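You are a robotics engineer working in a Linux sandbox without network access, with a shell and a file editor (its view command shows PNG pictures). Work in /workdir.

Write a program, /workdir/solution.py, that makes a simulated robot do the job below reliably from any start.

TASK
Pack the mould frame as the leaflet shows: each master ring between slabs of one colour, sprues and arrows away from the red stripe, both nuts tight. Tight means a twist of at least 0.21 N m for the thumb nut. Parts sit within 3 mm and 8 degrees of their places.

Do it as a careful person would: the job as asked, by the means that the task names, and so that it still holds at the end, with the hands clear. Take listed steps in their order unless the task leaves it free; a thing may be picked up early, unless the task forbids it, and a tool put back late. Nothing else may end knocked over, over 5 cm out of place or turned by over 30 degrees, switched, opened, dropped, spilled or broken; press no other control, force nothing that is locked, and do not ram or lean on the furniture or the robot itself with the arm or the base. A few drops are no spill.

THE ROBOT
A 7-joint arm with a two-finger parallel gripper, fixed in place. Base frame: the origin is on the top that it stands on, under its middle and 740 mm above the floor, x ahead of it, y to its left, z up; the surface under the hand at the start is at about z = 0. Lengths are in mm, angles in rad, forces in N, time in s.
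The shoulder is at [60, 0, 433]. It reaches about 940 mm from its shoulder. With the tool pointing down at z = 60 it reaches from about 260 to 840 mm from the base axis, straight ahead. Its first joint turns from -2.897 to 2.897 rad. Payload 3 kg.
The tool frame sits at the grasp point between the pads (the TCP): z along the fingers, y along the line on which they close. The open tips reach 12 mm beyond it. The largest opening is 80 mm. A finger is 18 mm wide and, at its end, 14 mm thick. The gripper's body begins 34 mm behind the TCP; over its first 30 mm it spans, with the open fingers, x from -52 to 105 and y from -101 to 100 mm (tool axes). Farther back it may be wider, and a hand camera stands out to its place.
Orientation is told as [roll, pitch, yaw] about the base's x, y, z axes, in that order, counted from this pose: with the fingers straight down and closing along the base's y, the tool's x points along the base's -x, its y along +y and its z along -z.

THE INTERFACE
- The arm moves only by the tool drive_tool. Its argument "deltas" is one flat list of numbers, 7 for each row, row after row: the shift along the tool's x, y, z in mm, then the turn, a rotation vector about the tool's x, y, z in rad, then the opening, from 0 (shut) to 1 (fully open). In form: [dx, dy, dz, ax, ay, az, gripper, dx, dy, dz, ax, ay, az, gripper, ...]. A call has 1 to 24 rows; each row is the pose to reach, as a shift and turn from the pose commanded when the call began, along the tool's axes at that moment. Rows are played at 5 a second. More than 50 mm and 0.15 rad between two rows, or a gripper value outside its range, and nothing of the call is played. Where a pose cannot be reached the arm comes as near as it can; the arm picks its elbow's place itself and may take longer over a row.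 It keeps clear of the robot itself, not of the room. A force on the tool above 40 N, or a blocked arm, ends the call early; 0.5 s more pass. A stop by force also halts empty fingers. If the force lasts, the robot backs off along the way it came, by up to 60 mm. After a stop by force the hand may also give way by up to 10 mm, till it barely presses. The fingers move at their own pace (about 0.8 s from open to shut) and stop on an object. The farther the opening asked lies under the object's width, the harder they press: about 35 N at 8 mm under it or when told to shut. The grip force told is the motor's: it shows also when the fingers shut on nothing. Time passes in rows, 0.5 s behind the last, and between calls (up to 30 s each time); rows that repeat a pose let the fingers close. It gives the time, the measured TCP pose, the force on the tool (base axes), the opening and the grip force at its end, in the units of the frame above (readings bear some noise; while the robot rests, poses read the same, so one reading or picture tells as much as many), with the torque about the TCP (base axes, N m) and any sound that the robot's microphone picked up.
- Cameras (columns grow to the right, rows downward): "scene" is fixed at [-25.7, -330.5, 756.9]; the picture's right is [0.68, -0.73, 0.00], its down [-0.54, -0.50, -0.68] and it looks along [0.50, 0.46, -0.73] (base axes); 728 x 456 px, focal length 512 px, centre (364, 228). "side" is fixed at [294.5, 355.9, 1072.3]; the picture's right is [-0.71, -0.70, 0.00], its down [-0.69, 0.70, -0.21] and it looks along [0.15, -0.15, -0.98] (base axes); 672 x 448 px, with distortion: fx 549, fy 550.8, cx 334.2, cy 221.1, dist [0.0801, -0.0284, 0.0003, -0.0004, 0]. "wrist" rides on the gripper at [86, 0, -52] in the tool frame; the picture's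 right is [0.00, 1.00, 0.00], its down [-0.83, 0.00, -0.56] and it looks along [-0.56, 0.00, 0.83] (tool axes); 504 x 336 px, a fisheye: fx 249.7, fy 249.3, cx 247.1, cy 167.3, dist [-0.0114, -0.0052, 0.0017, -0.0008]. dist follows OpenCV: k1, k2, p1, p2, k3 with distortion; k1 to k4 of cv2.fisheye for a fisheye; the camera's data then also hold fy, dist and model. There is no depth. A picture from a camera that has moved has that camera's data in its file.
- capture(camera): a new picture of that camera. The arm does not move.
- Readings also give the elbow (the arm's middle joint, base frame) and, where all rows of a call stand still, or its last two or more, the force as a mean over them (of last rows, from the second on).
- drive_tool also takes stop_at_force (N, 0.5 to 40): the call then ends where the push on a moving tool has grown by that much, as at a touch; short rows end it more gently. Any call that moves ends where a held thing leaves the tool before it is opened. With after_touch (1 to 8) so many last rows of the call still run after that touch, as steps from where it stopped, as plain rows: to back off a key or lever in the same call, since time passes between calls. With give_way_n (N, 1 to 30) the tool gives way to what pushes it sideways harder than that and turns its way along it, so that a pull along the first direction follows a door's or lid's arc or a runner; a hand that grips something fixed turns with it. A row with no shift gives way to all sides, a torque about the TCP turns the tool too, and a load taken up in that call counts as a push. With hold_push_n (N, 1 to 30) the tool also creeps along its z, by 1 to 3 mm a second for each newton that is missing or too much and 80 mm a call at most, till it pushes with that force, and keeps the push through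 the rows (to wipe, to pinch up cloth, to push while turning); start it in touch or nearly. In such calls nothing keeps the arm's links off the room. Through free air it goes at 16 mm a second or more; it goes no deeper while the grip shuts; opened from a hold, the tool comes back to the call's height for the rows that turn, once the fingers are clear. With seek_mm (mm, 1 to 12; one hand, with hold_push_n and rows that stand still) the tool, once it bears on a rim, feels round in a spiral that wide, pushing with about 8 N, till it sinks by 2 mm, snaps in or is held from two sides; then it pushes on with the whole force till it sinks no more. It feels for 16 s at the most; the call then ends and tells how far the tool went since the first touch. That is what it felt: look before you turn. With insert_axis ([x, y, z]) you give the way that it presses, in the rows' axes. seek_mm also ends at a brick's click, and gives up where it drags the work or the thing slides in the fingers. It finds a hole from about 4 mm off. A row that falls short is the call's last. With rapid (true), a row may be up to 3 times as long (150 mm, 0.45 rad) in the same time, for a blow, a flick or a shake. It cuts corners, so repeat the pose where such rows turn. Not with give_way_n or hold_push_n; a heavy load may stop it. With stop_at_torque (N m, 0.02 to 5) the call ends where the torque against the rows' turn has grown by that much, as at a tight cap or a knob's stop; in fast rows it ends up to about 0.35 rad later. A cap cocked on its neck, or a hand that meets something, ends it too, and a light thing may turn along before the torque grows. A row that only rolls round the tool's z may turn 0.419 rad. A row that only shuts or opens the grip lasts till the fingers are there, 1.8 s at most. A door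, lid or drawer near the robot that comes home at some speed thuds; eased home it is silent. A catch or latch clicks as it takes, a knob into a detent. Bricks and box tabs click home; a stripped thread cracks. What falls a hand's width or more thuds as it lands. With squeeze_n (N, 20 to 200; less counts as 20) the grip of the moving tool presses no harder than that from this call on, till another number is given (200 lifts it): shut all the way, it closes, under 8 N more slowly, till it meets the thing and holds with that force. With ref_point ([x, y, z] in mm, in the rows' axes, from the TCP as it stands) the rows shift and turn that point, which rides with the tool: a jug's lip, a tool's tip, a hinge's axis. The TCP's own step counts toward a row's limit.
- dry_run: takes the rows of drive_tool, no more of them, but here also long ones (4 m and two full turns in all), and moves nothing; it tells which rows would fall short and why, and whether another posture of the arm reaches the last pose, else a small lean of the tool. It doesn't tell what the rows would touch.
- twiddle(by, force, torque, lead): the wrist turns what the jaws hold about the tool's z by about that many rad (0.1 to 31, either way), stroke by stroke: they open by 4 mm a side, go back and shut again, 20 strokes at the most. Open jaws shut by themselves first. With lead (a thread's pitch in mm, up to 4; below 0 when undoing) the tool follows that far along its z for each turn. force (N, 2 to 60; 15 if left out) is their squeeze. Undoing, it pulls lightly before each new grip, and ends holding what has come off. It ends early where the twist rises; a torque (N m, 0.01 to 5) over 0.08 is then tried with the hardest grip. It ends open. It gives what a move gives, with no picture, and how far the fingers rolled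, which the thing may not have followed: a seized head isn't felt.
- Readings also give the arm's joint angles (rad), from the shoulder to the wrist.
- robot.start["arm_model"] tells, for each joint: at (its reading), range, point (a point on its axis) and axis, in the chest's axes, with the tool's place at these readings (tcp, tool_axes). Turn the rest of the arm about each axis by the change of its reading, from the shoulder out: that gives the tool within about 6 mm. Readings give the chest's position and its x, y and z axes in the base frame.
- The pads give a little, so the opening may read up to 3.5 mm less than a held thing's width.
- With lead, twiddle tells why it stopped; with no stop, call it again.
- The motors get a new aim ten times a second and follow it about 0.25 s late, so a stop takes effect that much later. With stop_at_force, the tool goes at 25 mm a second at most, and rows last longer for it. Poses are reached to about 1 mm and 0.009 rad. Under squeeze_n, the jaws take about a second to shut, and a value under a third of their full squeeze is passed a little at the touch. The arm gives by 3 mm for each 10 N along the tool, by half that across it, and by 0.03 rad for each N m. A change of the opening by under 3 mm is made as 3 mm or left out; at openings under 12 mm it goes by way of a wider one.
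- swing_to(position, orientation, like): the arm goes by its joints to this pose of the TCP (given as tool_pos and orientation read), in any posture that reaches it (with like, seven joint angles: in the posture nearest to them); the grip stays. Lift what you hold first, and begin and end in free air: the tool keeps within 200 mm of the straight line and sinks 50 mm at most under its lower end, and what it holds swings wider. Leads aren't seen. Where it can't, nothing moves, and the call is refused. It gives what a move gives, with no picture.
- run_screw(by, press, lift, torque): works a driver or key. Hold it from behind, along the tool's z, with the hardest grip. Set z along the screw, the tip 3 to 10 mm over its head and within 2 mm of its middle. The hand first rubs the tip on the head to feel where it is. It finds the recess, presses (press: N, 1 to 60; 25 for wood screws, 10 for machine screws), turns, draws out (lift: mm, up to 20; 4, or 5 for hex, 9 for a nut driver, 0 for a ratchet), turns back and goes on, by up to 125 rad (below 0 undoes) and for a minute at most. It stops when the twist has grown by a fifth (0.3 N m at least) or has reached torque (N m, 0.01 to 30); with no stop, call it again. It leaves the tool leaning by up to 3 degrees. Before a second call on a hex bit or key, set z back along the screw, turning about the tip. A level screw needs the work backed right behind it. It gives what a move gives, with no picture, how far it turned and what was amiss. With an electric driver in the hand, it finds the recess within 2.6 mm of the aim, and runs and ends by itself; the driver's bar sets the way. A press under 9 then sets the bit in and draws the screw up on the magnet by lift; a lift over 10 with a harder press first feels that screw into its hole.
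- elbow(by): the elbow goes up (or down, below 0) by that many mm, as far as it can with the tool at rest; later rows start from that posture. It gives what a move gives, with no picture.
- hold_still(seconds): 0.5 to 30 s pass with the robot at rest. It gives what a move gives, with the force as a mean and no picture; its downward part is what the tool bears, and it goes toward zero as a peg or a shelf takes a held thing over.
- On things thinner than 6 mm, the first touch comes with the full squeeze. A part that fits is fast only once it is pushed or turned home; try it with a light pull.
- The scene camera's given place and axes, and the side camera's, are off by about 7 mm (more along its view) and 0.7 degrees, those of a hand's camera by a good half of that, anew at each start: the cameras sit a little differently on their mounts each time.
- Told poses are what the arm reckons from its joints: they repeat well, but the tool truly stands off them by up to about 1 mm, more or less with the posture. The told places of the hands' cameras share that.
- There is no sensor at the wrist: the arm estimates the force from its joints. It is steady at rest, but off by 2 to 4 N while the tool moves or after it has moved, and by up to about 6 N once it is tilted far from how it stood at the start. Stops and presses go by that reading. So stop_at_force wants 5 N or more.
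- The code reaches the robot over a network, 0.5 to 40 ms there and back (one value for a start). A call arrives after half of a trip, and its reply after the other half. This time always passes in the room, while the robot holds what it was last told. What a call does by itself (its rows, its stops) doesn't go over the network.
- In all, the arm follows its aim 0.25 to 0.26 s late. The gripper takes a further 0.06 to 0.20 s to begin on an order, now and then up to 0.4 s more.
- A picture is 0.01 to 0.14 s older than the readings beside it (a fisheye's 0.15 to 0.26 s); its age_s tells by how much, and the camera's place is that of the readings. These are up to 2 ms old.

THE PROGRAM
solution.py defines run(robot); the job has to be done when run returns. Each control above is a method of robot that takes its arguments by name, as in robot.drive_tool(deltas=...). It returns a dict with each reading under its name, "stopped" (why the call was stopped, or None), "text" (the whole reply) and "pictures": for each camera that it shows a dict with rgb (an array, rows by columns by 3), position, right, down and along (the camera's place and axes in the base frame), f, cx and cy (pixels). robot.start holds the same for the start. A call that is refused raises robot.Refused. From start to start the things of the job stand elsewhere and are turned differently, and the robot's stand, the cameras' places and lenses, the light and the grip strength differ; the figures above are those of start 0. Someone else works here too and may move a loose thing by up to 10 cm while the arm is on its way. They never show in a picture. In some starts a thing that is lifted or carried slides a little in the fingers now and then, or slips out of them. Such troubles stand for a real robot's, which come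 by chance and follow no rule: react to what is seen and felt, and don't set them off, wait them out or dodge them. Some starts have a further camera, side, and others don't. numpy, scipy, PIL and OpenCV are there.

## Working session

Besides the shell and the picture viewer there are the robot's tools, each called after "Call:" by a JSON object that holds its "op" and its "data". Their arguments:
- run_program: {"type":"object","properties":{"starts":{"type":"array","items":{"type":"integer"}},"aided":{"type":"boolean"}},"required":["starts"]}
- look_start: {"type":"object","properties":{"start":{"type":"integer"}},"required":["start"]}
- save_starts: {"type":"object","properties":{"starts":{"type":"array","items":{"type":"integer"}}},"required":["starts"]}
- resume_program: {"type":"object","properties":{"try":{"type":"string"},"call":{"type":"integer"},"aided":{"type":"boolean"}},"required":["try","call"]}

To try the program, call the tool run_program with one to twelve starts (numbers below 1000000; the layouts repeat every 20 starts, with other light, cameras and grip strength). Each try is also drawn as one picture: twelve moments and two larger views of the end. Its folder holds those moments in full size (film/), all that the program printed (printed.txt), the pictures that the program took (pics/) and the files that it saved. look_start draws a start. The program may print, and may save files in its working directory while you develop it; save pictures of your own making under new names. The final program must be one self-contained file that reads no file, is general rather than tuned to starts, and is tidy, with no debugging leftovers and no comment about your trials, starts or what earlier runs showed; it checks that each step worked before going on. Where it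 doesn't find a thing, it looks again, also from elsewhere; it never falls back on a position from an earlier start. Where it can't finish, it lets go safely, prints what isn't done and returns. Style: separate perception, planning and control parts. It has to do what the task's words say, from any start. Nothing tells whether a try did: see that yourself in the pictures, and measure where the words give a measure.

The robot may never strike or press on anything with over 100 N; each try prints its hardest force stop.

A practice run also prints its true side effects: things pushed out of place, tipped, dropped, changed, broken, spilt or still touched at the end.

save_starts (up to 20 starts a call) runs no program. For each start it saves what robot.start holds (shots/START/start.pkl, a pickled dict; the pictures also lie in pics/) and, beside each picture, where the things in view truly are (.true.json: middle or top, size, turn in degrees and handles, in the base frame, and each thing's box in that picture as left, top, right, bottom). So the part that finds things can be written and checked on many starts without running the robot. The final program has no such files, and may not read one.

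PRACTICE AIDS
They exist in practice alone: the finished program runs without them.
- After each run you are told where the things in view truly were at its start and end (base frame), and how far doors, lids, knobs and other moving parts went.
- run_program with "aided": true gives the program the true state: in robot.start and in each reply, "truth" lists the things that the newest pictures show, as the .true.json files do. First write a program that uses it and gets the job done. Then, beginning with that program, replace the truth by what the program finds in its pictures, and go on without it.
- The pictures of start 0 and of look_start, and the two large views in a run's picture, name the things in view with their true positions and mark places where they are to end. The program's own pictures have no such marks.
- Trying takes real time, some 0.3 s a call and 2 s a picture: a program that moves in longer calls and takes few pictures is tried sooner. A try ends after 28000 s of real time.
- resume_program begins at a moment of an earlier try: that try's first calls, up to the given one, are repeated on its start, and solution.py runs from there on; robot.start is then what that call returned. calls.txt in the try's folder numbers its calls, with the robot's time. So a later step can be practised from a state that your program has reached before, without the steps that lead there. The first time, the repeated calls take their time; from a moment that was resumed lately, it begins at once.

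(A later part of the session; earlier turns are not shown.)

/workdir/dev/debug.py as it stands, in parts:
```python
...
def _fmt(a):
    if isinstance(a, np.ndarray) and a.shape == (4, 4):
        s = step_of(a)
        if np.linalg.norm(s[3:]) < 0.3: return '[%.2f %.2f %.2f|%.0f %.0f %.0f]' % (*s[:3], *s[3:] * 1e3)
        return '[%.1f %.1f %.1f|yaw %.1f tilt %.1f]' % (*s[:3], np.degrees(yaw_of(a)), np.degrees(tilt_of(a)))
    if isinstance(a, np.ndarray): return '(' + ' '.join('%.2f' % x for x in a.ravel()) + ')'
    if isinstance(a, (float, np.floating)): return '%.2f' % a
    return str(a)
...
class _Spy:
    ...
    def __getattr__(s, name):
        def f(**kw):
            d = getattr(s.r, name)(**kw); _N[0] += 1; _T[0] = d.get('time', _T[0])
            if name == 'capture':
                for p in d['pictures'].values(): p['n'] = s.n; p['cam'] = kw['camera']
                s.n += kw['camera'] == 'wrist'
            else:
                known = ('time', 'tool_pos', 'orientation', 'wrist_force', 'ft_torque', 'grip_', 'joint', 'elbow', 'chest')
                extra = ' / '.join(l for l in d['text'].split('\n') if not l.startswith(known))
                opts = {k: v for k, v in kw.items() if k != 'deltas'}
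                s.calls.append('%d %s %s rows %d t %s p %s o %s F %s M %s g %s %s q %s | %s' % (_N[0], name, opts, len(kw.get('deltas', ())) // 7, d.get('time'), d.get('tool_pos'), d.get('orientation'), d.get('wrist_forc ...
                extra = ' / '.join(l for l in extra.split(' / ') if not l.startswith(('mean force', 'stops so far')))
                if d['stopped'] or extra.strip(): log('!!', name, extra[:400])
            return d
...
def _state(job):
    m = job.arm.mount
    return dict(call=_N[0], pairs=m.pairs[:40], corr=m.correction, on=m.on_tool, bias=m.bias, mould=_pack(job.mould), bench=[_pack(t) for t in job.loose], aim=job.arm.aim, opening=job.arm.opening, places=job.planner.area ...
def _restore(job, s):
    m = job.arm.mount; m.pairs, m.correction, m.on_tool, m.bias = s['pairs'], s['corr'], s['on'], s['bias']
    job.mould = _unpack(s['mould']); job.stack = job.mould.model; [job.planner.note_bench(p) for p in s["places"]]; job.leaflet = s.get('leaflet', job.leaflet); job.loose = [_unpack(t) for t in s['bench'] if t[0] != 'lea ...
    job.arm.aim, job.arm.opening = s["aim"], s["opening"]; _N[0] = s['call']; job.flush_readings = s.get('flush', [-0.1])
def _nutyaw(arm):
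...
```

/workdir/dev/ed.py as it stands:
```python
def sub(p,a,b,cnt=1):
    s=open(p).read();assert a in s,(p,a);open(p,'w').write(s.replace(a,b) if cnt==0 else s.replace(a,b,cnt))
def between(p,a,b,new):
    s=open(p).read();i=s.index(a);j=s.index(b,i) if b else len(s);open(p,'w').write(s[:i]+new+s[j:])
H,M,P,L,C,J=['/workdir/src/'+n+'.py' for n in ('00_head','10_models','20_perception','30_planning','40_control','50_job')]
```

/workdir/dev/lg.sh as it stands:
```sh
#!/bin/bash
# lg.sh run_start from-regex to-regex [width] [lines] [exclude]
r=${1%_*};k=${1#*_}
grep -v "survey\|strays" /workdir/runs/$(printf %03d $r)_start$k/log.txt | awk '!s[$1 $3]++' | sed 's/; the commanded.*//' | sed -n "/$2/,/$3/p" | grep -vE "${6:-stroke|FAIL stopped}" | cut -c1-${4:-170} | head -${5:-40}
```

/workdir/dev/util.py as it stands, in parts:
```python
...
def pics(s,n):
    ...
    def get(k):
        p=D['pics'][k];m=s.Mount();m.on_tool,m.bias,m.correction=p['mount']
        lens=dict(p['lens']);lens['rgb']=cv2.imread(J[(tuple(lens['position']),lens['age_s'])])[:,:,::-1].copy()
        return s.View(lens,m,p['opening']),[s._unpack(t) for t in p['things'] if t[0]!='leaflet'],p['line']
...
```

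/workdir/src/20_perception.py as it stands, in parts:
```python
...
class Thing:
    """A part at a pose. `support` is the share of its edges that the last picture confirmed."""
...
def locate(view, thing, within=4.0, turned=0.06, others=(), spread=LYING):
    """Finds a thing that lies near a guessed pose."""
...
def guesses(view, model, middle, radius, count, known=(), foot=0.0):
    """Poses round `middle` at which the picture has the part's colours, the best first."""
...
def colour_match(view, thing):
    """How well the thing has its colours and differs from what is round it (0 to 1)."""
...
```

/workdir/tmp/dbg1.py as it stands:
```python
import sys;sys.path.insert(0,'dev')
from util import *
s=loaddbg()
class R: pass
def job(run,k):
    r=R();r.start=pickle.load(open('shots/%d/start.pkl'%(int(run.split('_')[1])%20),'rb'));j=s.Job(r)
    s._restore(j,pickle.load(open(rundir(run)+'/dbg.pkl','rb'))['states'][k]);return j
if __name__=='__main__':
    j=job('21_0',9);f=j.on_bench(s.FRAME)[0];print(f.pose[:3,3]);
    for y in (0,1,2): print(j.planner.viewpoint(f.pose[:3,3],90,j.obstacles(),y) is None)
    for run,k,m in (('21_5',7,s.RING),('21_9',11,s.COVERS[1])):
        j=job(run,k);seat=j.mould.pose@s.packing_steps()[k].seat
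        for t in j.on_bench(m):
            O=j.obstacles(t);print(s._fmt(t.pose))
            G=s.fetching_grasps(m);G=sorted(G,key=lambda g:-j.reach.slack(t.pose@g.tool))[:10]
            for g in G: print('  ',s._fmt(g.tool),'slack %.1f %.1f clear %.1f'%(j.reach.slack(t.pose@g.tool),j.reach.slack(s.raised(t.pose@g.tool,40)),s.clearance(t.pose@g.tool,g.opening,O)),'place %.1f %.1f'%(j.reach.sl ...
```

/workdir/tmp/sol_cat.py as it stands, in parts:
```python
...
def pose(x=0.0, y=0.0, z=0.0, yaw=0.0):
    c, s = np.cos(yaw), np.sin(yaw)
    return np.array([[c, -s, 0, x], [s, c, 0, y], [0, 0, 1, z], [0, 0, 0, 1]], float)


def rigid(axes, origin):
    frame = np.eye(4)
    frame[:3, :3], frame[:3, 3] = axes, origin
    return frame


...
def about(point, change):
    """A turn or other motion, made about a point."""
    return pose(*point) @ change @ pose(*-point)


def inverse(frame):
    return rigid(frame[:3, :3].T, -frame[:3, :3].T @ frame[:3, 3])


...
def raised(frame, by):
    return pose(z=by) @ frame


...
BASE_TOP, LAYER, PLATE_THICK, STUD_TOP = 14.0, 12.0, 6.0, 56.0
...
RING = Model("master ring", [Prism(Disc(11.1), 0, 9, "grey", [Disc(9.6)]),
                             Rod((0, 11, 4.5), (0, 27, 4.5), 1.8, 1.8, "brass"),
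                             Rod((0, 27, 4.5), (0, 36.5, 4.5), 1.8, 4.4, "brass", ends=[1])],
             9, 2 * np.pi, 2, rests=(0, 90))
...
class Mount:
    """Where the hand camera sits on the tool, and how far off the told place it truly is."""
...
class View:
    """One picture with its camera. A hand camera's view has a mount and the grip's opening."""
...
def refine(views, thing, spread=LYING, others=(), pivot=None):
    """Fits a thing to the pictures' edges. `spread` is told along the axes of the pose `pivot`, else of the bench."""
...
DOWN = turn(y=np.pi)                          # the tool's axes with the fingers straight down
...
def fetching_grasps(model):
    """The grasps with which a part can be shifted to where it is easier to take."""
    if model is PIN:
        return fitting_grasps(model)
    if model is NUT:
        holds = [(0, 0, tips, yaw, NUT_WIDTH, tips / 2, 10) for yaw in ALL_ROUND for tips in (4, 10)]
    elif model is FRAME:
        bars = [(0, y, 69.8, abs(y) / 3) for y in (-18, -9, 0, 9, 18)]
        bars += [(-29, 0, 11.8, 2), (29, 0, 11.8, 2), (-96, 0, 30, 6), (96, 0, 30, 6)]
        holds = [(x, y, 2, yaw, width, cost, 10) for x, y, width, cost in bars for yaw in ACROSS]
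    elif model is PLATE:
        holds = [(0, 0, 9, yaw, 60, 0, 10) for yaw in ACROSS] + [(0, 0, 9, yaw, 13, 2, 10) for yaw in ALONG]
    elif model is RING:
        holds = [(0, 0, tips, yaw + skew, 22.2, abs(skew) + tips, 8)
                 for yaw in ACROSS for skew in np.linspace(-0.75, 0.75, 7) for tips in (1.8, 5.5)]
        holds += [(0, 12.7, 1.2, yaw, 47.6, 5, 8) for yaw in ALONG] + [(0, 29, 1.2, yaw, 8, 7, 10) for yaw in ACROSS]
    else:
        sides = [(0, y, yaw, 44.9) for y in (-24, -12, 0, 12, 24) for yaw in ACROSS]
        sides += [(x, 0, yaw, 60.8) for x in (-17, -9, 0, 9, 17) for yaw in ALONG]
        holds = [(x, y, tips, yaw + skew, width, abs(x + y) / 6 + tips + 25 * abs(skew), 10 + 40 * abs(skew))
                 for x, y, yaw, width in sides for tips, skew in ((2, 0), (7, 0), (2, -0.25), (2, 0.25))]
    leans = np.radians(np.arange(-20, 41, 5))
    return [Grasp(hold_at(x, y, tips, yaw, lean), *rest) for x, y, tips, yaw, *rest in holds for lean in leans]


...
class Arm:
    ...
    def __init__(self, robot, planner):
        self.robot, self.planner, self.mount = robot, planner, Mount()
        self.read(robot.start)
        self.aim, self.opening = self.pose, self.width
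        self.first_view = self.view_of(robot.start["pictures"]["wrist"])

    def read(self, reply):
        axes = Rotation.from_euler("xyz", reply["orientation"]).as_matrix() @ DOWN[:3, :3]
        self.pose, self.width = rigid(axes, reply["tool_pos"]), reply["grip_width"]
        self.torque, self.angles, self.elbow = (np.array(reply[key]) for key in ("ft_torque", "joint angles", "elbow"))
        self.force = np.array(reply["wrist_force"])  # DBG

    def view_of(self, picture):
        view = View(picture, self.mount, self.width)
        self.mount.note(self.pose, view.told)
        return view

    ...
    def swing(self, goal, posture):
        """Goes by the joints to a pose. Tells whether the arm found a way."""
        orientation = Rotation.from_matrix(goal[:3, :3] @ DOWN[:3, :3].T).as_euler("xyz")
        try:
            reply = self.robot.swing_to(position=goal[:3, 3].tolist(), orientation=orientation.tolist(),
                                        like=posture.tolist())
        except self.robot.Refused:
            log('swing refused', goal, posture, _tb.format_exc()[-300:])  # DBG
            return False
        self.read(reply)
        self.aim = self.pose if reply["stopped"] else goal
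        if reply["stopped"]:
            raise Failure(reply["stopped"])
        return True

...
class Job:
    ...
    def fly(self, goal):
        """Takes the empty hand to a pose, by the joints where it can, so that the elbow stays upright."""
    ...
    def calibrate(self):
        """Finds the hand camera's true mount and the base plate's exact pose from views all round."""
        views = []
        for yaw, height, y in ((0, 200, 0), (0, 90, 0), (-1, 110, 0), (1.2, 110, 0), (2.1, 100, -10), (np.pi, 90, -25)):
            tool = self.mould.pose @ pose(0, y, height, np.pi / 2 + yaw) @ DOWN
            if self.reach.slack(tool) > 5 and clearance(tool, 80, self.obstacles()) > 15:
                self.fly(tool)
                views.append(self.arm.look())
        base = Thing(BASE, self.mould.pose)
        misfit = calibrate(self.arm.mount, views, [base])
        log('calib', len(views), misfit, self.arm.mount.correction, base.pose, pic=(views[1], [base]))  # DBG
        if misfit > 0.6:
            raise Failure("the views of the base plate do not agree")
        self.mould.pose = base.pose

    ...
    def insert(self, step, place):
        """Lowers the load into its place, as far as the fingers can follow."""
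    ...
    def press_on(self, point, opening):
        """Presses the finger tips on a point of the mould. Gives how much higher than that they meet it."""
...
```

```bash
cd /workdir && python3 dev/show.py 60_3083 z130 58 65 79 80 83 85 86 87 && cp tmp/a.png tmp/b.png && python3 dev/show.py 60_3083 z130 raw 58 65 79 80 83 85 86 87 && python3 -c "
import cv2,numpy as np
cv2.imwrite('tmp/a.png',np.vstack([cv2.imread('tmp/a.png'),cv2.imread('tmp/b.png')]))"; sed -n '96,122p;183,402p' src/20_perception.py
```

```text
            for low, high in finger_boxes(self.opening - 1) + [((-30, -101, -90), (24, 101, -35))]:
                a, b = (low - eye) / rays, (high - eye) / rays
                enter, leave = np.minimum(a, b).max(axis=-1), np.maximum(a, b).min(axis=-1)
                seen &= ~((enter < leave) & (enter < 1) & (leave > 0))
        return seen

    @property
    def colours(self):
        """For each colour's name, how surely each pixel has it."""
        if self._colours is None:
            level = np.log(self.image + 4)
            tint = np.dstack([level[..., 0] - level[..., 1], level[..., 2] - level[..., 1]])
            wood = wood_tint(tint[self.image.min(axis=-1) > 10][::7])
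            misfit = np.array([np.linalg.norm(tint - wood - t, axis=-1) for t in TINTS.values()], np.float32)
            weight = np.exp((misfit.min(axis=0) - misfit) / 0.04)
            self._colours = dict(zip(TINTS, weight / weight.sum(axis=0)))
        return self._colours

    @property
    def slopes(self):
        """The colour gradient's products xx, xy and yy."""
        if self._slopes is None:
            gx, gy = (cv2.Sobel(self.image, cv2.CV_32F, *way, scale=1 / 8) for way in ((1, 0), (0, 1)))
            products = np.dstack([(gx * gx).sum(axis=2), (gx * gy).sum(axis=2), (gy * gy).sum(axis=2)])
            self._slopes = cv2.GaussianBlur(products, (0, 0), 0.8)
        return self._slopes

def in_sight(view, place, rows, screens):
    """Those rows of points or edges, told in the frame `place`, that neither the hand nor the things hide."""
    rows = rows[view.shows(carry(place, rows[:, :3]))]
    for thing in screens:
        if apart(thing.pose, place) < thing.model.radius + np.abs(rows).max(initial=0) + 70:
            back = inverse(thing.pose)
            rows = rows[~thing.model.hides(carry(back @ place, rows[:, :3]), carry(back, view.camera[:3, 3]))]
    return rows


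def visible_edges(view, thing, others=()):
    """The thing's edges (own frame) that the view shows, with their pixels and normals there."""
    edges = thing.model.edges(carry(inverse(thing.pose), view.camera[:3, 3]))
    edges = in_sight(view, thing.pose, edges, (thing, *others))
    pixels = view.project(carry(thing.pose, edges[:, :3]))
    along = unit(view.project(carry(thing.pose, edges[:, :3] + 0.2 * edges[:, 3:])) - pixels)
    return edges[:, :3], pixels, along[:, ::-1] * [1, -1]


class Matches:
    """The picture's edges, to a fraction of a pixel, that lie within `reach` of a thing's."""

    def __init__(self, view, thing, reach, others=()):
        points, pixels, normals = visible_edges(view, thing, others)
        self.view, self.expected = view, len(points)
        offsets, strength = self.search(view, pixels, normals, reach) if len(points) else np.zeros((2, 0))
        found = strength > 3.5
        self.points, self.normals = points[found], normals[found]
        self.pixels = (pixels + offsets[:, None] * normals)[found]
        self.weights = np.minimum(strength[found] / 14, 1)

    @staticmethod
    def search(view, pixels, normals, reach):
        steps = np.arange(-reach - 1, reach + 1.01, 0.5)
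        lines = pixels[:, None] + steps[:, None] * normals[:, None]
        along = (normals[:, ::-1] * [1, -1])[:, None]
        profile = np.mean([sample(view.image, lines + k * along, cv2.INTER_CUBIC) for k in (-1.2, 0, 1.2)], axis=0)
        slope = np.linalg.norm(profile[:, 2:] - profile[:, :-2], axis=2)
        peaks = (slope[:, 1:-1] > slope[:, :-2]) & (slope[:, 1:-1] >= slope[:, 2:])
        merit = slope[:, 1:-1] * peaks * np.exp(-(steps[2:-2] / reach) ** 2)
        row, best = np.arange(len(pixels)), merit.argmax(axis=1) + 1
        a, b, c = (slope[row, best + k] for k in (-1, 0, 1))
        offsets = steps[best + 1] + np.clip(0.25 * (a - c) / np.minimum(a - 2 * b + c, -1e-6), -0.5, 0.5)
        return offsets, b * peaks.any(axis=1)

    def errors(self, in_camera):
        """Pixel errors if the thing has this pose in the camera's frame."""
        return ((self.view.pixels(carry(in_camera, self.points)) - self.pixels) * self.normals).sum(axis=1)

    def confirmed(self, place):
        close = np.abs(self.errors(inverse(self.view.camera) @ place)) < 0.8
        return np.sqrt(self.weights[close]).sum()


def solve(errors, weights, start, spread, scale):
    """Robust least squares. `spread` is each unknown's likely size; 0 holds it fixed."""
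    x, free = start.copy(), np.flatnonzero(spread)
    spread = np.asarray(spread, float)[free]
    for _ in range(3):
        now = errors(x)
        slopes = np.array([(errors(x + 1e-4 * np.eye(len(x))[k]) - now) * 1e4 for k in free]).T
        change = np.zeros(len(free))
        for _ in range(4):
            trust = weights / (1 + ((now + slopes @ change) / scale) ** 2) / 0.6 ** 2
            change = -np.linalg.solve(slopes.T @ (trust[:, None] * slopes) + np.diag(spread ** -2),
                                      slopes.T @ (trust * now) + x[free] / spread ** 2)
        x[free] += change
    return x


LYING, ANYHOW = (20, 20, 0, 0, 0, 0.5), (3, 3, 3, 0.2, 0.2, 0.2)


def refine(views, thing, spread=LYING, others=(), pivot=None):
    """Fits a thing to the pictures' edges. `spread` is told along the axes of the pose `pivot`, else of the bench."""
    pivot = pose(*thing.pose[:3, 3]) if pivot is None else pivot
    before, after = [inverse(view.camera) @ pivot for view in views], inverse(pivot) @ thing.pose
    step, place = np.zeros(6), thing.pose
    spread = np.multiply(spread, [1, 1, 1, 1, 1, thing.has_heading])
    for reach in (3, 2, 1.5):
        sights = [Matches(view, Thing(thing.model, place), reach, others) for view in views]
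        weights = np.hstack([matches.weights for matches in sights])
        if len(weights) < 8:
            return Thing(thing.model, thing.pose)
        step = solve(lambda s: np.hstack([m.errors(eye @ motion(s) @ after) for m, eye in zip(sights, before)]),
                     weights, step, spread, reach / 4)
        place = pivot @ motion(step) @ after
    return Thing(thing.model, place, sum(m.confirmed(place) for m in sights) / max(sum(m.expected for m in sights), 20))


def edge_merit(slopes, pixels, normals):
    """For each row of pixels, how well the picture has edges with these normals there (0 to 1)."""
    (xx, xy, yy), (nx, ny) = np.moveaxis(sample(slopes, pixels), -1, 0), np.moveaxis(normals, -1, 0)
    across = np.maximum(nx * nx * xx + 2 * nx * ny * xy + ny * ny * yy, 0)
    slope = np.maximum(np.sqrt(across) - np.sqrt(np.maximum(xx + yy - across, 0)), 0)
    return (slope / (slope + 8)).mean(axis=1)


def colour_merit(view, colours, in_camera, fill):
    """For each pose in the camera's frame, the share of a part's points that lie on their colour."""
    shares = [sample(colours[colour], view.pixels(carry_each(in_camera, points))).mean(axis=1)
              for colour, points in fill.items() if len(points)]
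    return sum(shares) / len(fill)


def best_of(view, thing, places, others=()):
    """Of poses near the thing's, the one whose edges and colours lie best on the picture's."""
    points, _, normals = visible_edges(view, thing, others)
    if len(points) < 8:
        return thing
    local, every = inverse(view.camera) @ np.array(places), len(points) // 130 + 1
    fill = {colour: in_sight(view, thing.pose, spots, others) for colour, spots in thing.model.fill.items()}
    merit = edge_merit(view.slopes, view.pixels(carry_each(local, points[::every])), normals[::every])
    merit += colour_merit(view, view.colours, local, fill) / 2
    return Thing(thing.model, places[int(merit.argmax())])


def locate(view, thing, within=4.0, turned=0.06, others=(), spread=LYING):
    """Finds a thing that lies near a guessed pose."""
    grain = max(1.6 * np.linalg.norm(view.camera[:3, 3] - thing.pose[:3, 3]) / view.lens["f"], within / 8)
    shifts = np.linspace(-within, within, 2 * int(np.ceil(within / grain)) + 1)
    count = int(np.ceil(turned * thing.model.radius / grain / 1.5)) if thing.has_heading else 0
    yaws = np.linspace(-turned, turned, 2 * count + 1) if count else [0]
    places = [about(thing.pose[:3, 3], pose(x, y, 0, yaw)) @ thing.pose
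              for x, y, yaw in itertools.product(shifts, shifts, yaws)]
    return refine([view], best_of(view, thing, places, others), spread, others)


def colour_plan(model, points):
    """For each colour, which points (own frame) have it when the part is seen from above."""
    plan = {}
    for body in model.bodies:
        plan[body.colour] = plan.get(body.colour, False) | (body.plan_distance(points) < 0)
    for shape, colour in model.paint:
        plan[colour] = shape.distance(points) < 0
    return plan


def guesses(view, model, middle, radius, count, known=(), foot=0.0):
    """Poses round `middle` at which the picture has the part's colours, the best first."""
    cell = float(np.clip(model.radius / 30, 1.2, 3))
    ground = grid(radius + model.radius, cell, foot + model.level) + [*middle[:2], 0]
    pixels, seen = view.project(ground), view.shows(ground)
    patch = grid(model.radius + 10, cell)
    maps = {colour: sample(view.colours[colour], pixels) * seen for colour in colour_plan(model, patch)}
    period = np.pi if model in SLABS else model.period
    yaws = np.arange(0, period, 4 * cell / model.radius) if period else [0.0]
    merit, turns = np.full(seen.shape, -1, np.float32), np.zeros(seen.shape)
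    for yaw in yaws:
        points = carry(pose(yaw=-yaw), patch)
        gap = model.plan_distance(points)
        around = (gap > 3) & (gap < 10)
        scores = [cv2.filter2D(maps[colour], -1, (area / area.sum() - around / around.sum()).astype(np.float32),
                               borderType=cv2.BORDER_CONSTANT) for colour, area in colour_plan(model, points).items()]
        score = (np.mean(scores, axis=0) + np.min(scores, axis=0)) / 2
        turns[score > merit] = yaw
        merit = np.maximum(merit, score)
    for thing in known:
        merit[thing.plan_distance(ground) < 3] = -1
        merit[np.linalg.norm(ground[..., :2] - thing.pose[:2, 3], axis=-1) < 20] = -1
    merit[np.linalg.norm(ground[..., :2] - middle[:2], axis=-1) > radius] = -1
    found = []
    while len(found) < count and merit.max() > 0.2:
        best = np.unravel_index(merit.argmax(), merit.shape)
        found.append(pose(*ground[best][:2], foot, turns[best]))
        merit[np.linalg.norm(ground - ground[best], axis=-1) < 1.7 * model.high[:2].min()] = -1
    return found


def colour_match(view, thing):
    """How well the thing has its colours and differs from what is round it (0 to 1)."""
    model = thing.model
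    cell = max(1.0, model.radius / 30)
    plan = grid(model.radius + 10, cell, model.level).reshape(-1, 3)
    gap = model.plan_distance(plan)
    areas = {colour: [plan[shape.distance(plan) < -1]] for shape, colour in model.paint}
    for body in model.bodies:
        areas.setdefault(body.colour, []).append(body.spots(cell))

    def share(colour, points, least):
        points = carry(thing.pose, points)
        seen = view.shows(points)
        return sample(view.colours[colour], view.project(points[seen])[None]).mean() if seen.mean() > least else 0.0

    around = plan[(gap > 4) & (gap < 10)]
    return np.mean([share(colour, np.vstack(spots), 0.4) - share(colour, around, 0) for colour, spots in areas.items()])


def is_there(view, thing):
    colour, least = colour_match(view, thing), 0.62 if thing.model in SLABS else 0.4
    return colour > 0.25 and thing.support > least and thing.support + colour / 2 > 0.88


def sureness(view, thing):
    """How well a view bears out a thing where it is expected. With small parts the colour counts more."""
    return thing.support + colour_match(view, thing) * (0.3 if thing.model.span < 60 else 0.1)


def alike(things, model):
    return [thing for thing in things if thing.model.bodies is model.bodies]


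def look_alikes(model):
    """The models, with their turns, that colours alone don't tell from this one."""
    if model in SLABS:
        return [(slab, yaw) for slab in SLABS if slab.bodies is model.bodies for yaw in (0, np.pi)]
    return [(model, 0)]


def detect(view, model, middle, radius, count=1, known=()):
    """The parts that look like this kind round `middle`, but for known ones; the surest first."""
    found = []
    for guess in guesses(view, model, middle, radius, count + 2, known):
        fits = [locate(view, Thing(m, guess @ pose(yaw=yaw)), 6, 5 / m.radius) for m, yaw in look_alikes(model)]
        best = max(fits, key=lambda thing: thing.support)
        if is_there(view, best) and all(apart(best.pose, t.pose) > 10 for t in found):
            found.append(best)
    return sorted(found, key=lambda thing: -thing.support)
```

View /workdir/tmp/a.png

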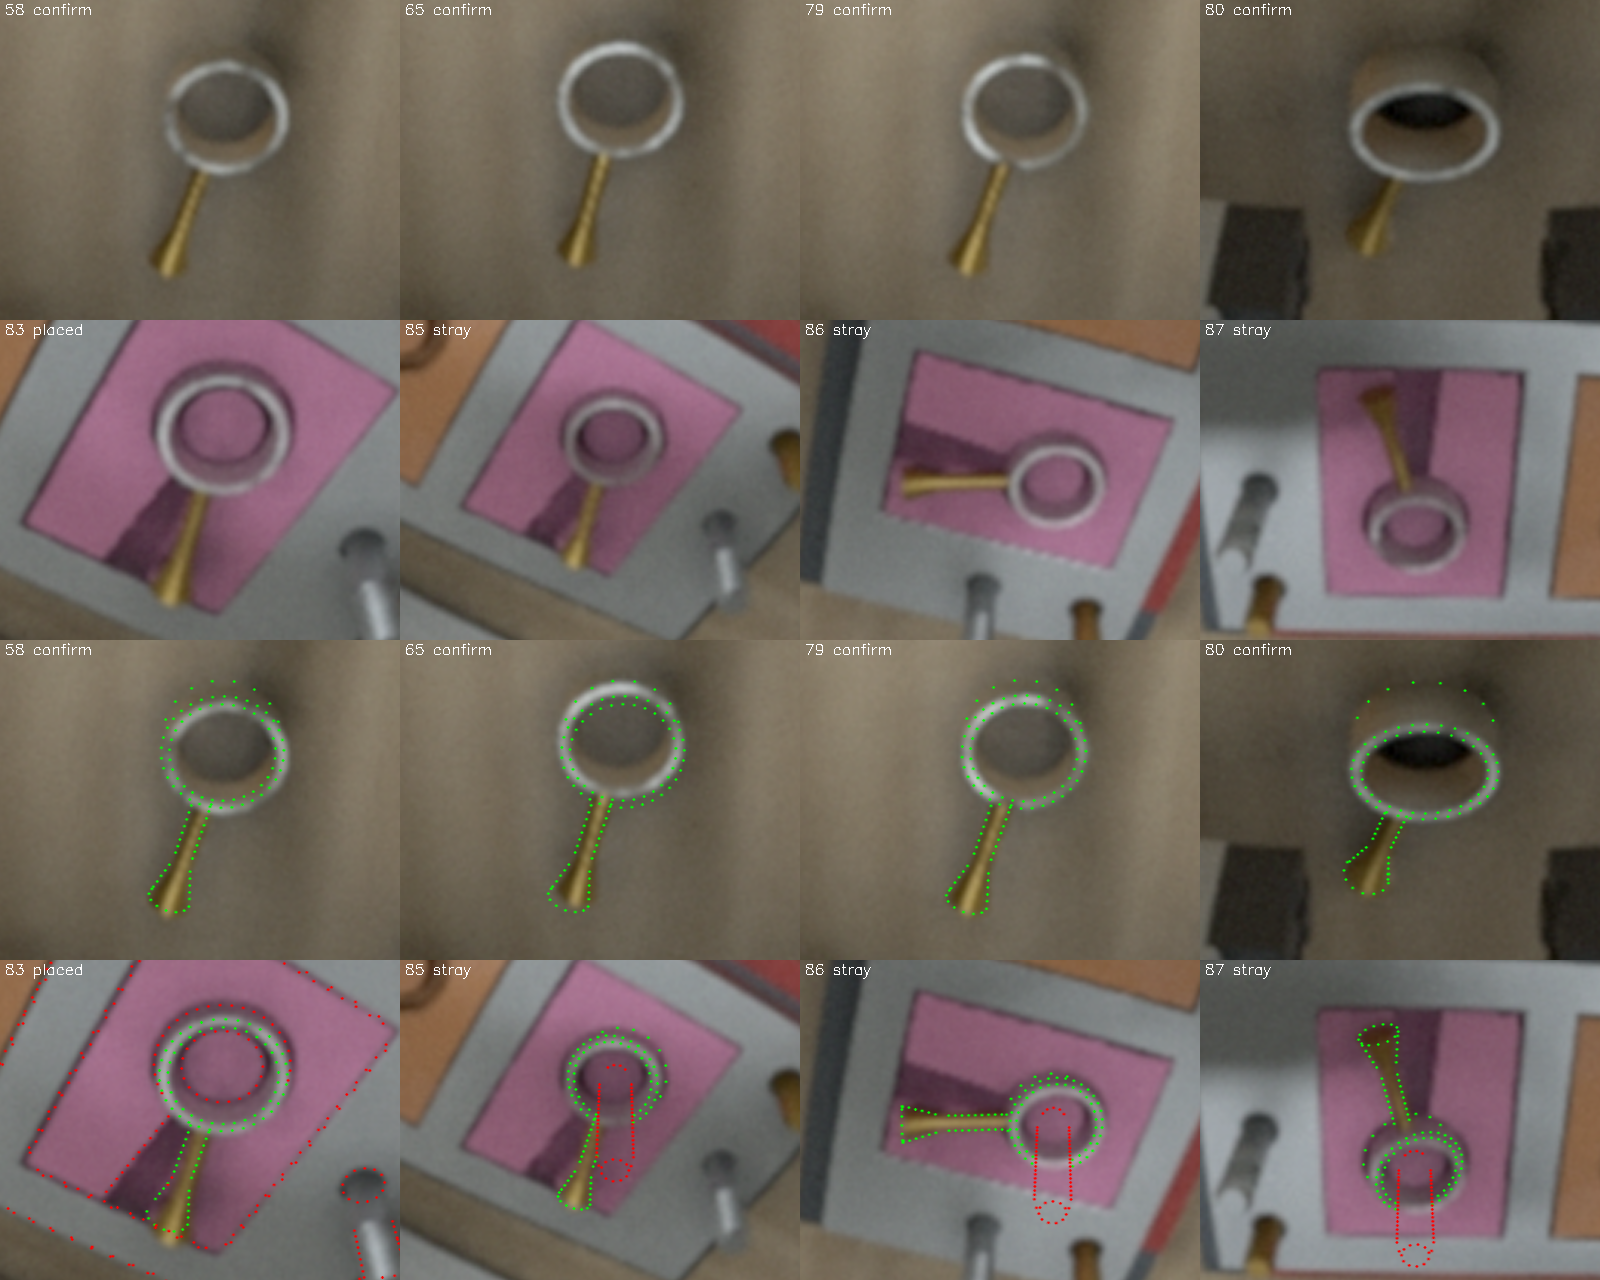

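```bash
cd /workdir && sed -n '425,567p' src/20_perception.py; cat dev/util.py | head -60; cat > tmp/t1.py <<'E'
from dbg1 import *
g=pics(s,'60_3083')
for k in (58,65,72,79,133,176,219):
    v,ts,line=g(k);t=ts[0]
    out=[]
    for guess in s.guesses(v,s.RING,t.pose[:,3],40,3):
        f=s.locate(v,s.Thing(s.RING,guess),6,5/s.RING.radius)
        out.append((s._fmt(s.inverse(t.pose)@guess),s._fmt(s.inverse(t.pose)@f.pose),round(f.support,2),round(s.colour_match(v,f),2)))
    print(k,out)
E
python3 tmp/t1.py
```

```text
def find_in_hand(view, part, others):
    """Finds a held part that may have slid down. A ring may also have turned, and a pin swung towards the fingers."""
    def merit(fit):
        fill = {colour: in_sight(view, fit.pose, spots, ()) for colour, spots in part.model.fill.items()}
        return fit.support + np.sum(colour_merit(view, view.colours, inverse(view.camera) @ fit.pose[None], fill)) / 2

    places = [raised(part.pose, -depth) for depth in np.arange(1, min(part.model.high[2], 20), 2)]
    if part.model is RING:
        places += [part.pose @ pose(yaw=yaw) for yaw in np.linspace(-0.33, 0.33, 12)]
    if part.model is PIN:
        leans = np.linspace(0, lean_of(view.tool), 1 + int((np.pi - tilt_of(view.tool)) / 0.04))
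        places = [about(view.tool[:3, 3], turn(*lean)) @ place for lean in leans for place in places]
    firm, sliding = (0.5, 0.5, 0.3, 0.003, 0.006, 0.02), (0.3, 0.5, 2, 0.003, 0.006, 0.02)
    unmoved = refine([view], part, firm, others, view.tool)
    best = max((refine([view], Thing(part.model, place), sliding, others, view.tool) for place in places), key=merit)
    log('inhand', inverse(part.pose) @ unmoved.pose, unmoved.support, inverse(part.pose) @ best.pose, best.support, 'SLID' * int(merit(best) > merit(unmoved) + 0.13))  # DBG
    return best if best.support > 0.4 and merit(best) > merit(unmoved) + 0.13 else unmoved


class Traces:
    """What several views show of a kind of part, leaving out what known things and the leaflet account for."""

    def __init__(self, views, model, known, leaflet, chance):
        self.model, self.chance, self.rims = model, chance, chance.permutation(model.rims)[:110]
        self.views, self.colours = [], [self.open_colours(view, known) for view in views]
        for view, colours in zip(views, self.colours):
            view = view.without(view.project(leaflet), 6)
            for share in colours.values():
                share *= view.heeded
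            self.views.append(view.without(np.vstack([visible_edges(view, thing, known)[1] for thing in known]), 3))
        self.slopes = [view.slopes * view.heeded[..., None] for view in self.views]

    def open_colours(self, view, known):
        """The part's colours in a view. On known things of these colours they count less, or not at all."""
        colours = {colour: view.colours[colour].copy() for colour in self.model.fill}
        for thing in known:
            hull = cv2.convexHull(np.int32(view.project(thing.points).round()))
            covered = cv2.fillConvexPoly(np.zeros_like(view.heeded), hull, 1) > 0
            for colour in colours.keys() & thing.model.fill.keys():
                colours[colour][covered] = colours[colour][covered].clip(0, 0.7 * (colour != "brass"))
        return colours

    def proposals(self, last, radius, count):
        """Random poses: some with the part on spots that have its colour in all views, some round its last pose."""
        model, chance, colour = self.model, self.chance, self.model.bodies[-1].colour
        space = np.vstack([grid(radius, 3, z) for z in range(2, 60, 3)]) + [*last[:2, 3], 0]
        shares = [sample(colours[colour], view.project(space)) for view, colours in zip(self.views, self.colours)]
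        weights = np.mean(shares, axis=0, dtype=float).ravel() ** 7 + 1e-9
        spots = chance.choice(space.reshape(-1, 3), count, p=weights / weights.sum())
        wobble = 0.2 + 10 / model.span
        askew = Rotation.from_rotvec(chance.normal(size=(count, 3)) * chance.random((count, 1)) * wobble)
        resting = np.c_[chance.choice(model.rests, count), chance.uniform(0, 2 * np.pi, count)]
        turns = askew * Rotation.from_euler("yz", resting)
        spread = poses_of(turns, spots - turns.apply(chance.choice(model.fill[colour], count)))
        shifts = chance.normal(0, 70, (count, 2)) * chance.random((count, 1))
        near = np.c_[last[:2, 3] + shifts, STUD_TOP * chance.random(count) ** 1.5]
        return np.vstack([spread, poses_of(askew * Rotation.from_matrix(last[:3, :3]), near)])

    def coloured(self, places):
        """For each pose, the share of the part that lies on its colours in the views."""
        return np.mean([colour_merit(view, colours, inverse(view.camera) @ places, self.model.fill)
                        for view, colours in zip(self.views, self.colours)], axis=0)

    def merit(self, places, blur=0.3):
        """For each pose, how well the views bear it out (up to 1)."""
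        sunk = np.minimum(carry_each(places, self.rims[:, :3])[..., 2].min(axis=1) + 1, 0) / (90 + 90 * blur)
        weight, edges = len(self.rims) / (len(self.rims) + 50), []
        for view, slopes in zip(self.views, self.slopes):
            local = inverse(view.camera) @ places
            pixels = view.pixels(carry_each(local, self.rims[:, :3]))
            along = unit(view.pixels(carry_each(local, self.rims[:, :3] + self.rims[:, 3:])) - pixels)
            edges.append(edge_merit(cv2.GaussianBlur(slopes, (0, 0), blur), pixels, along[..., ::-1] * [1, -1]))
        return sunk + weight * np.mean(edges, axis=0) + (1 - weight) * self.coloured(places)

    def rank(self, fit):
        """Whether a fitted part can be believed, and how good it is."""
        merit, colour = self.merit(fit.pose[None])[0], self.coloured(fit.pose[None])[0]
        return fit.support > 0.5 and fit.support / 2 + merit + colour > 1.13, fit.support + 3 * merit

    def climb(self, places):
        """Improves the best poses by ever smaller random steps in ever sharper views. Gives a few that differ."""
        middle, sizes = (self.model.low + self.model.high) / 2, np.geomspace(3 + self.model.span / 18, 0.8, 24)
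        merits = self.merit(places, sizes[0] / 3)
        for size, count in zip(sizes, np.geomspace(300, 8, len(sizes)).astype(int)):
            places = self.distinct(places[np.argsort(-merits)], count, max(3, size))
            steps = self.chance.normal(size=(3000 // len(places), len(places), 6))
            steps *= size * self.chance.random(steps.shape) ** 2
            steps[0] = 0
            turns = Rotation.from_rotvec(steps.reshape(-1, 6)[:, 3:] * 3 / self.model.span)
            changes = poses_of(turns, steps.reshape(-1, 6)[:, :3] + middle - turns.apply(middle))
            trials = places @ changes.reshape(len(steps), -1, 4, 4)
            merits = self.merit(trials.reshape(-1, 4, 4), size / 3).reshape(len(steps), -1)
            places, merits = trials[merits.argmax(axis=0), np.arange(len(places))], merits.max(axis=0)
        return places

    def distinct(self, places, count, by):
        """The first so many of the poses that differ from those before them."""
        marks = carry_each(places, np.array([[0, 0, 0], [0, 0, 20], [0, 20 * (self.model.period > 0), 0]]))
        kept, free = [], np.ones(len(places), bool)
        while free.any() and len(kept) < count:
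            kept.append(free.argmax())
            free &= np.abs(marks - marks[kept[-1]]).max(axis=(1, 2)) > by
        return places[kept]


def floors_under(point, known):
    """The heights of the bench and of the level faces of known things at this place."""
    return [0.0] + [thing.pose[2, 3] + body.top for thing in known if thing.is_level for body in thing.model.bodies
                    if isinstance(body, Prism) and body.outline.distance(carry(inverse(thing.pose), point)) < 0]


def settle(views, thing, known):
    """Fits a thing to the views in any pose, but takes one in which it can rest where that fits about as well."""
    best = refine(views, thing, ANYHOW, known)
    resting = best.tipped(best.model.nearest_rest(tilt_of(best.pose)))
    options = [(raised(resting.grounded().pose, floor), 0, 0.75) for floor in floors_under(best.middle, known)]
    for place, rise, share in options + [(resting.pose, 3, 0.9)]:
        guess = Thing(thing.model, place)
        if np.abs(guess.points - best.points).max() < 3.5:
            fit = refine(views, guess, (3, 3, rise, 0, 0, 0.2), known)
            if fit.support > share * best.support:
                return fit
    return best


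def find_stray(views, model, last, hunches, known, leaflet, chance):
    """Finds a part round its last pose or at a hunch, however it lies: also tipped over, on or against other things."""
    traces = Traces(views, model, known, leaflet, chance)
    places = traces.climb(traces.proposals(last, 170, 8000))
    options = [Thing(m, place @ pose(yaw=yaw)) for place in (*places, *hunches) for m, yaw in look_alikes(model)]
    options += [option.turned_over() for option in options]
    fits = [refine(traces.views, option, ANYHOW, known) for option in options
            if tilt_of(option.pose) < max(1.6, model.rests[-1] + 0.03)]
    log('strays', [(_fmt(t.pose), _fmt(t.support), _fmt(m)) for t, m in zip(fits, traces.merit(np.array([t.pose for t in fits])))][::-1][:8])  # DBG
    best = max(fits, key=traces.rank)
    part = settle(views, Thing(model, best.pose) if model in BEDS and tilt_of(best.pose) > 1 else best, known)
    part.pose = raised(part.pose, max(0, -part.points[:, 2].min()))
    if not model.period:
        part.pose = pose(*part.pose[:3, 3], np.arctan2(part.pose[1, 2], part.pose[0, 2])) @ turn(y=tilt_of(part.pose))
    for view in views: log('stray', part.model.name, part.pose, part.support, best.support, traces.merit(best.pose[None])[0], np.mean([colour_merit(v, c, (inverse(v.camera) @ best.pose)[None], model.fill) for v, c in zip(views, traces.colours)]), pic=(view, [part, Thing(PIN, last)]))  # DBG
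    return [part] if traces.rank(best)[0] else []


import numpy as np, cv2, pickle
def sheet(ims,cols,path,scale=1):
    h=max(i.shape[0] for i in ims); w=max(i.shape[1] for i in ims)
    rows=(len(ims)+cols-1)//cols
    S=np.zeros((rows*h,cols*w,3),np.uint8)
    for k,i in enumerate(ims):
        if i.ndim==2: i=np.dstack([i]*3)
        S[k//cols*h:k//cols*h+i.shape[0],k%cols*w:k%cols*w+i.shape[1]]=np.clip(i,0,255)
    if scale!=1: S=cv2.resize(S,None,fx=scale,fy=scale,interpolation=cv2.INTER_CUBIC if scale>1 else cv2.INTER_AREA)
    cv2.imwrite(path,S[:,:,::-1])
import glob,types,sys
def load():
    m=types.ModuleType('sol'); sys.modules['sol']=m
    src=''.join(open(f).read() for f in sorted(glob.glob('/workdir/src/*.py')))
    open('/workdir/tmp/sol_cat.py','w').write(src)
    exec(compile(src,'/workdir/tmp/sol_cat.py','exec'),m.__dict__); return m
def overlay(s,view,things,sc=2,crop=None,gamma=.75,others=True):
    im=cv2.resize((255*(np.asarray(view.lens['rgb'])/255.)**gamma).astype(np.uint8),None,fx=sc,fy=sc,interpolation=cv2.INTER_CUBIC)
    for k,t in enumerate(things):
        _,px,_=s.visible_edges(view,t,[o for o in things if o is not t] if others else ())
        for p in px: cv2.circle(im,tuple(((p+.5)*sc*16-8).astype(int)),12,[(0,255,0),(255,0,0),(0,255,255),(255,255,0)][k%4],-1,cv2.LINE_AA,4)
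    if crop is not None:
        x,y,w,h=[int(v*sc) for v in crop]; x=min(max(x-w//2,0),im.shape[1]-w);y=min(max(y-h//2,0),im.shape[0]-h); im=im[y:y+h,x:x+w]
    return im
np.set_printoptions(suppress=True,precision=2,linewidth=170)
def loaddbg():
    s=load(); exec(open('/workdir/dev/debug.py').read(),s.__dict__); return s
def rundir(n):
    n,_,k=str(n).partition('_');return glob.glob(f'/workdir/runs/{int(n):03d}_start'+(k or '*'))[0]
def pics(s,n):
    d=rundir(n);D=pickle.load(open(d+'/dbg.pkl','rb'))
    import json,os
    F=sorted(glob.glob(d+'/pics/*_wrist.png'),key=lambda f:int(os.path.basename(f).split('_')[0]))
    J={}
    for f in F:
        j=json.load(open(f[:-3]+'json'));J[(tuple(j['position']),j['age_s'])]=f
    def get(k):
        p=D['pics'][k];m=s.Mount();m.on_tool,m.bias,m.correction=p['mount']
        lens=dict(p['lens']);lens['rgb']=cv2.imread(J[(tuple(lens['position']),lens['age_s'])])[:,:,::-1].copy()
        return s.View(lens,m,p['opening']),[s._unpack(t) for t in p['things'] if t[0]!='leaflet'],p['line']
    get.lines=[p['line'] for p in D['pics']];get.states=D['states']
    return get
58 [('[-1.53 0.82 0.00|0 0 -80]', '[-1.96 2.30 0.00|0 0 -55]', np.float32(0.38), np.float32(0.77))]
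65 [('[0.90 -2.28 0.00|0 0 5]', '[0.19 -0.42 0.00|0 0 54]', np.float32(0.43), np.float32(0.82))]
72 [('[0.00 0.00 0.00|0 0 -51]', '[-1.03 0.58 0.00|0 0 -11]', np.float32(0.42), np.float32(0.78))]
79 [('[0.00 0.00 0.00|0 0 -55]', '[-0.69 1.71 0.00|0 0 -46]', np.float32(0.43), np.float32(0.77))]
133 [('[0.00 0.00 -0.00|0 0 -35]', '[-2.07 1.84 -0.00|0 0 -73]', np.float32(0.45), np.float32(0.79))]
176 [('[0.97 0.74 -0.00|0 0 15]', '[-1.10 1.53 -0.00|0 0 -13]', np.float32(0.46), np.float32(0.82))]
219 [('[0.00 0.00 0.00|0 0 -1]', '[-1.76 0.75 0.00|0 0 -44]', np.float32(0.54), np.float32(0.79))]
```

```bash
cd /workdir && dev/lg.sh 60_28 "HOOK" "step 9" 190 42 "survey|inhand|mould \[.*\] 0.[0-9]* 0.[0-9]*$|caught|align"
```

```text
317 514s HOOK -0.25
325 532s sunk 0.65 (-2.10 0.10 2.10)
331 539s placed [0.64 -0.30 0.22|2 -0 -229] 0.63 0.79 #68
331 539s FAIL the master ring does not sit in its place
332 539s recover 79.80 [259.4 518.6 99.9|yaw 1.5 tilt 179.9] #69
342 551s stray master ring [236.3 518.2 21.8|yaw -103.8 tilt 6.3] 0.76 0.80 0.26 0.54 #70
345 565s confirm master ring [0.63 -0.58 0.06|0 0 4] 0.75 0.86 #76
345 565s drag [235.6 517.7 21.8|yaw -103.6 tilt 6.3] [268.4 509.7 44.6|yaw 90.0 tilt 180.0] [250.9 479.4 44.6|yaw 90.0 tilt 180.0]
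361 594s stray master ring [285.1 522.9 9.4|yaw 124.4 tilt 45.7] 0.45 0.44 0.25 0.44 #77
361 594s FAIL the hand cannot get at the master ring
362 594s recover 80.00 [219.8 494.0 139.9|yaw -104.9 tilt 179.9] #83
372 619s stray master ring [277.2 463.6 14.3|yaw 5.1 tilt 90.0] 0.57 0.00 0.35 0.35 #84
381 646s follow master ring []
381 646s stray master ring [284.6 506.0 8.7|yaw 88.2 tilt 42.5] 0.44 0.64 0.25 0.53 #90
390 678s stray master ring [238.3 548.9 21.3|yaw 131.2 tilt 81.7] 0.62 0.59 0.21 0.33 #96
399 710s stray master ring [-128.0 756.3 10.1|yaw -52.4 tilt 36.3] 0.38 0.49 0.24 0.02 #102
408 737s stray master ring [-148.9 348.7 5.9|yaw -62.3 tilt 32.6] 0.56 0.57 0.40 0.00 #108
417 766s stray master ring [206.1 54.2 14.7|yaw 3.2 tilt 31.1] 0.63 0.64 0.31 0.07 #114
426 794s stray master ring [289.5 349.1 21.1|yaw -0.1 tilt 81.7] 0.44 0.61 0.25 0.34 #120
435 824s stray master ring [291.8 420.7 13.7|yaw -175.9 tilt 76.6] 0.35 0.19 0.30 0.35 #126
438 844s confirm master ring [('master ring', '[0.38 -0.37 0.00|0 0 6]', '0.84', '0.83')] #132
438 844s grasp 7.74 [0.0 0.0 13.8|yaw -72.8 tilt 180.0]
441 849s confirm master ring [0.09 -0.61 0.00|0 0 -9] 0.86 0.93 #133
444 853s shut 21.70 [0.20 0.03 -0.07|-1 0 -12] 0.79 #134
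462 883s sunk 6.09 (-2.10 -0.60 9.60)
474 903s sunk 6.09 (-2.40 -1.10 8.40)
485 922s sunk 5.96 (-0.20 -1.70 9.10)
486 922s FAIL the master ring does not go in
487 922s recover 21.70 [235.3 517.8 43.9|yaw -162.5 tilt 179.6] #139
509 952s stray master ring [154.4 480.2 0.0|yaw -169.4 tilt 0.0] 0.66 0.64 0.58 0.70 #140
518 974s stray master ring [237.0 519.1 21.4|yaw -100.9 tilt 0.0] 0.79 0.82 0.27 0.40 #146
527 998s stray master ring [529.8 726.2 48.1|yaw -103.4 tilt 33.2] 0.25 0.25 0.31 0.30 #152
536 1022s stray master ring [244.6 556.9 37.1|yaw 55.3 tilt 90.0] 0.46 0.50 0.17 0.15 #158
545 1046s stray master ring [261.6 575.2 58.9|yaw 8.7 tilt 27.9] 0.28 0.26 0.24 0.24 #164
554 1069s stray master ring [286.0 348.1 17.0|yaw 14.6 tilt 54.9] 0.47 0.39 0.31 0.35 #170
563 1092s stray master ring [297.0 382.0 34.7|yaw 61.9 tilt 50.0] 0.62 0.70 0.28 0.35 #176
572 1122s stray master ring [294.4 406.2 10.8|yaw -79.2 tilt 78.6] 0.38 0.25 0.30 0.35 #182
575 1142s confirm master ring [('master ring', '[0.80 -0.66 -0.00|0 0 12]', '0.80', '0.78')] #188
575 1142s follow master ring [('master ring', '[1.74 -0.16 0.00|0 0 30]', '0.85')]
575 1142s grasp 7.66 [0.0 0.0 13.8|yaw -72.8 tilt 180.0]
578 1148s confirm master ring [-0.21 -0.22 0.00|0 0 -2] 0.87 0.94 #189
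581 1151s shut 21.70 [0.20 -0.05 -0.30|-4 -1 -19] 0.75 #190
```

```bash
cd /workdir && cp -r src tmp/src_v10 && cat > tmp/e1.py <<'E'
import sys;sys.path.insert(0,'dev')
from ed import *
# height datum
sub(C,'''        self.robot, self.planner, self.mount = robot, planner, Mount()
''','''        self.robot, self.planner, self.mount = robot, planner, Mount()
        self.origin = np.zeros(3)             # of the program's frame, in the frame of the readings
''')
sub(C,'rigid(axes, reply["tool_pos"]), reply["grip_width"]','rigid(axes, reply["tool_pos"] - self.origin), reply["grip_width"]')
sub(C,'''    def view_of(self, picture):
        view = View(picture, self.mount, self.width)
''','''    def raise_origin(self, by):
        self.origin[2] += by
        self.pose, self.aim = raised(self.pose, -by), raised(self.aim, -by)

    def view_of(self, picture):
        view = View({**picture, "position": picture["position"] - self.origin}, self.mount, self.width)
''')
sub(C,'''self.robot.swing_to(position=goal[:3, 3].tolist(), orientation=orientation.tolist(),''','''self.robot.swing_to(position=(goal[:3, 3] + self.origin).tolist(), orientation=orientation.tolist(),''')
sub(J,'''        """Finds the hand camera's true mount and the base plate's exact pose from views all round."""
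''','''        """Feels the base plate's height. Finds its exact pose and the hand camera's true mount from views all round."""
        self.fly(self.mould.pose @ pose(0, 0, 100, np.pi / 2) @ DOWN)
        self.arm.raise_origin(self.press_on((0, 0, BASE_TOP), 14.0))
''')
# ring
sub(L,'for tips in (1.8, 5.5)]','for tips in (1.8, 5.5, 6.5)]')
sub('dev/debug.py',"flush=list(job.flush_readings))","flush=list(job.flush_readings), origin=job.arm.origin.copy())")
sub('dev/debug.py',"job.flush_readings = s.get('flush', [-0.1])","job.flush_readings = s.get('flush', [-0.1]); job.arm.origin = s.get('origin', np.zeros(3)); job.arm.pose = raised(job.arm.pose, -job.arm.origin[2])")
sub('dev/debug.py',"for p in d['pictures'].values(): p['n'] = s.n;","for p in d['pictures'].values(): p['raw'] = list(p['position']); p['n'] = s.n;")
sub('dev/util.py',"J[(tuple(lens['position']),lens['age_s'])]","J[(tuple(lens.get('raw',lens['position'])),lens['age_s'])]")
E
python3 tmp/e1.py; cat > tmp/t2.py <<'E'
from dbg1 import *
import time
res=[]
for run in ['60_3083','59_3083','60_3097','60_2004','59_2004','59_3081','59_3019','60_28','60_101','60_2006','59_88','59_3016']:
    g=pics(s,run);row=[]
    for k,l in enumerate(g.lines):
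        if 'confirm master ring [(' in l or 'confirm master ring []' in l:
            v,ts,_=g(k);t=ts[0]
            G=s.guesses(v,s.RING,t.pose[:,3],15,1)
            if not G: continue
            f=s.locate(v,s.Thing(s.RING,G[0]),6,5/s.RING.radius)
            t0=time.time()
            out=[f.support]
            for r,n in ((1.5,4),(1.5,6),(1.2,8)):
                F=[f]+[s.refine([v],s.Thing(s.RING,f.pose@s.about([0,30,0],s.pose(0,r*np.sin(a),0,r*np.cos(a)/30)))) for a in np.arange(n)*2*np.pi/n]
                out.append(max(x.support for x in F))
            f2=s.locate(v,f,2,0.05);out.append(f2.support)
            row.append('/'.join('%.0f'%(100*x) for x in out));res.append(out)
    print(run,' '.join(row))
print(np.mean(res,axis=0),np.min(res,axis=0),time.time()-t0)
E
python3 tmp/t2.py
```

```text
Traceback (most recent call last):
  File "/workdir/tmp/t2.py", line 15, in <module>
    F=[f]+[s.refine([v],s.Thing(s.RING,f.pose@s.about([0,30,0],s.pose(0,r*np.sin(a),0,r*np.cos(a)/30)))) for a in np.arange(n)*2*np.pi/n]
                                              ~~~~~~~^^^^^^^^^^^^^^^^^^^^^^^^^^^^^^^^^^^^^^^^^^^^^^^^^
  File "/workdir/tmp/sol_cat.py", line 50, in about
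    return pose(*point) @ change @ pose(*-point)
                                         ^^^^^^
TypeError: bad operand type for unary -: 'list'
```

```bash
cd /workdir && sed -i 's/s.about(\[0,30,0\]/s.about(np.array([0,30,0])/' tmp/t2.py && python3 tmp/t2.py
```

```text
60_3083 38/80/79/81/40 43/79/81/81/82 42/82/82/83/84 43/74/77/76/71 45/82/82/83/44 46/83/84/84/83 54/75/77/77/55 36/79/79/77/78 38/78/79/81/79 74/75/75/76/74 67/67/69/68/65 72/73/74/74/71 67/73/73/72/68 72/72/72/73/72 69/70/70/69/68 68/70/70/70/69 68/69/69/69/65 68/70/70/70/69
59_3083 45/78/76/77/75 42/80/80/81/44 80/81/81/83/82 73/73/77/74/73 52/79/81/80/80
60_3097 70/72/74/71/71 84/84/84/84/82 79/81/79/81/77
60_2004 
59_2004 87/88/88/88/87 83/83/83/83/83 85/85/85/85/85
59_3081 84/85/85/85/84 81/81/82/82/82 84/84/85/85/82
59_3019 76/76/76/77/76 55/86/88/89/88 58/58/59/59/33
60_28 34/49/79/78/36 42/71/71/72/83 77/77/77/77/77 84/86/86/84/84 80/81/81/82/81 82/83/83/83/83 78/79/79/79/79 70/76/76/72/69 79/79/79/79/79 46/80/80/80/79
60_101 75/77/77/77/70 76/80/80/77/75 77/78/78/79/79 69/70/71/72/69
60_2006 75/78/78/76/77 50/84/84/84/83 79/79/79/80/78
59_88 83/84/84/84/84 85/86/86/86/85 92/92/92/93/91
59_3016 67/67/67/67/66 84/84/84/84/84 76/78/78/78/77
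[0.67 0.78 0.79 0.78 0.74] [0.34 0.49 0.59 0.59 0.33] 0.1390855312347412
```

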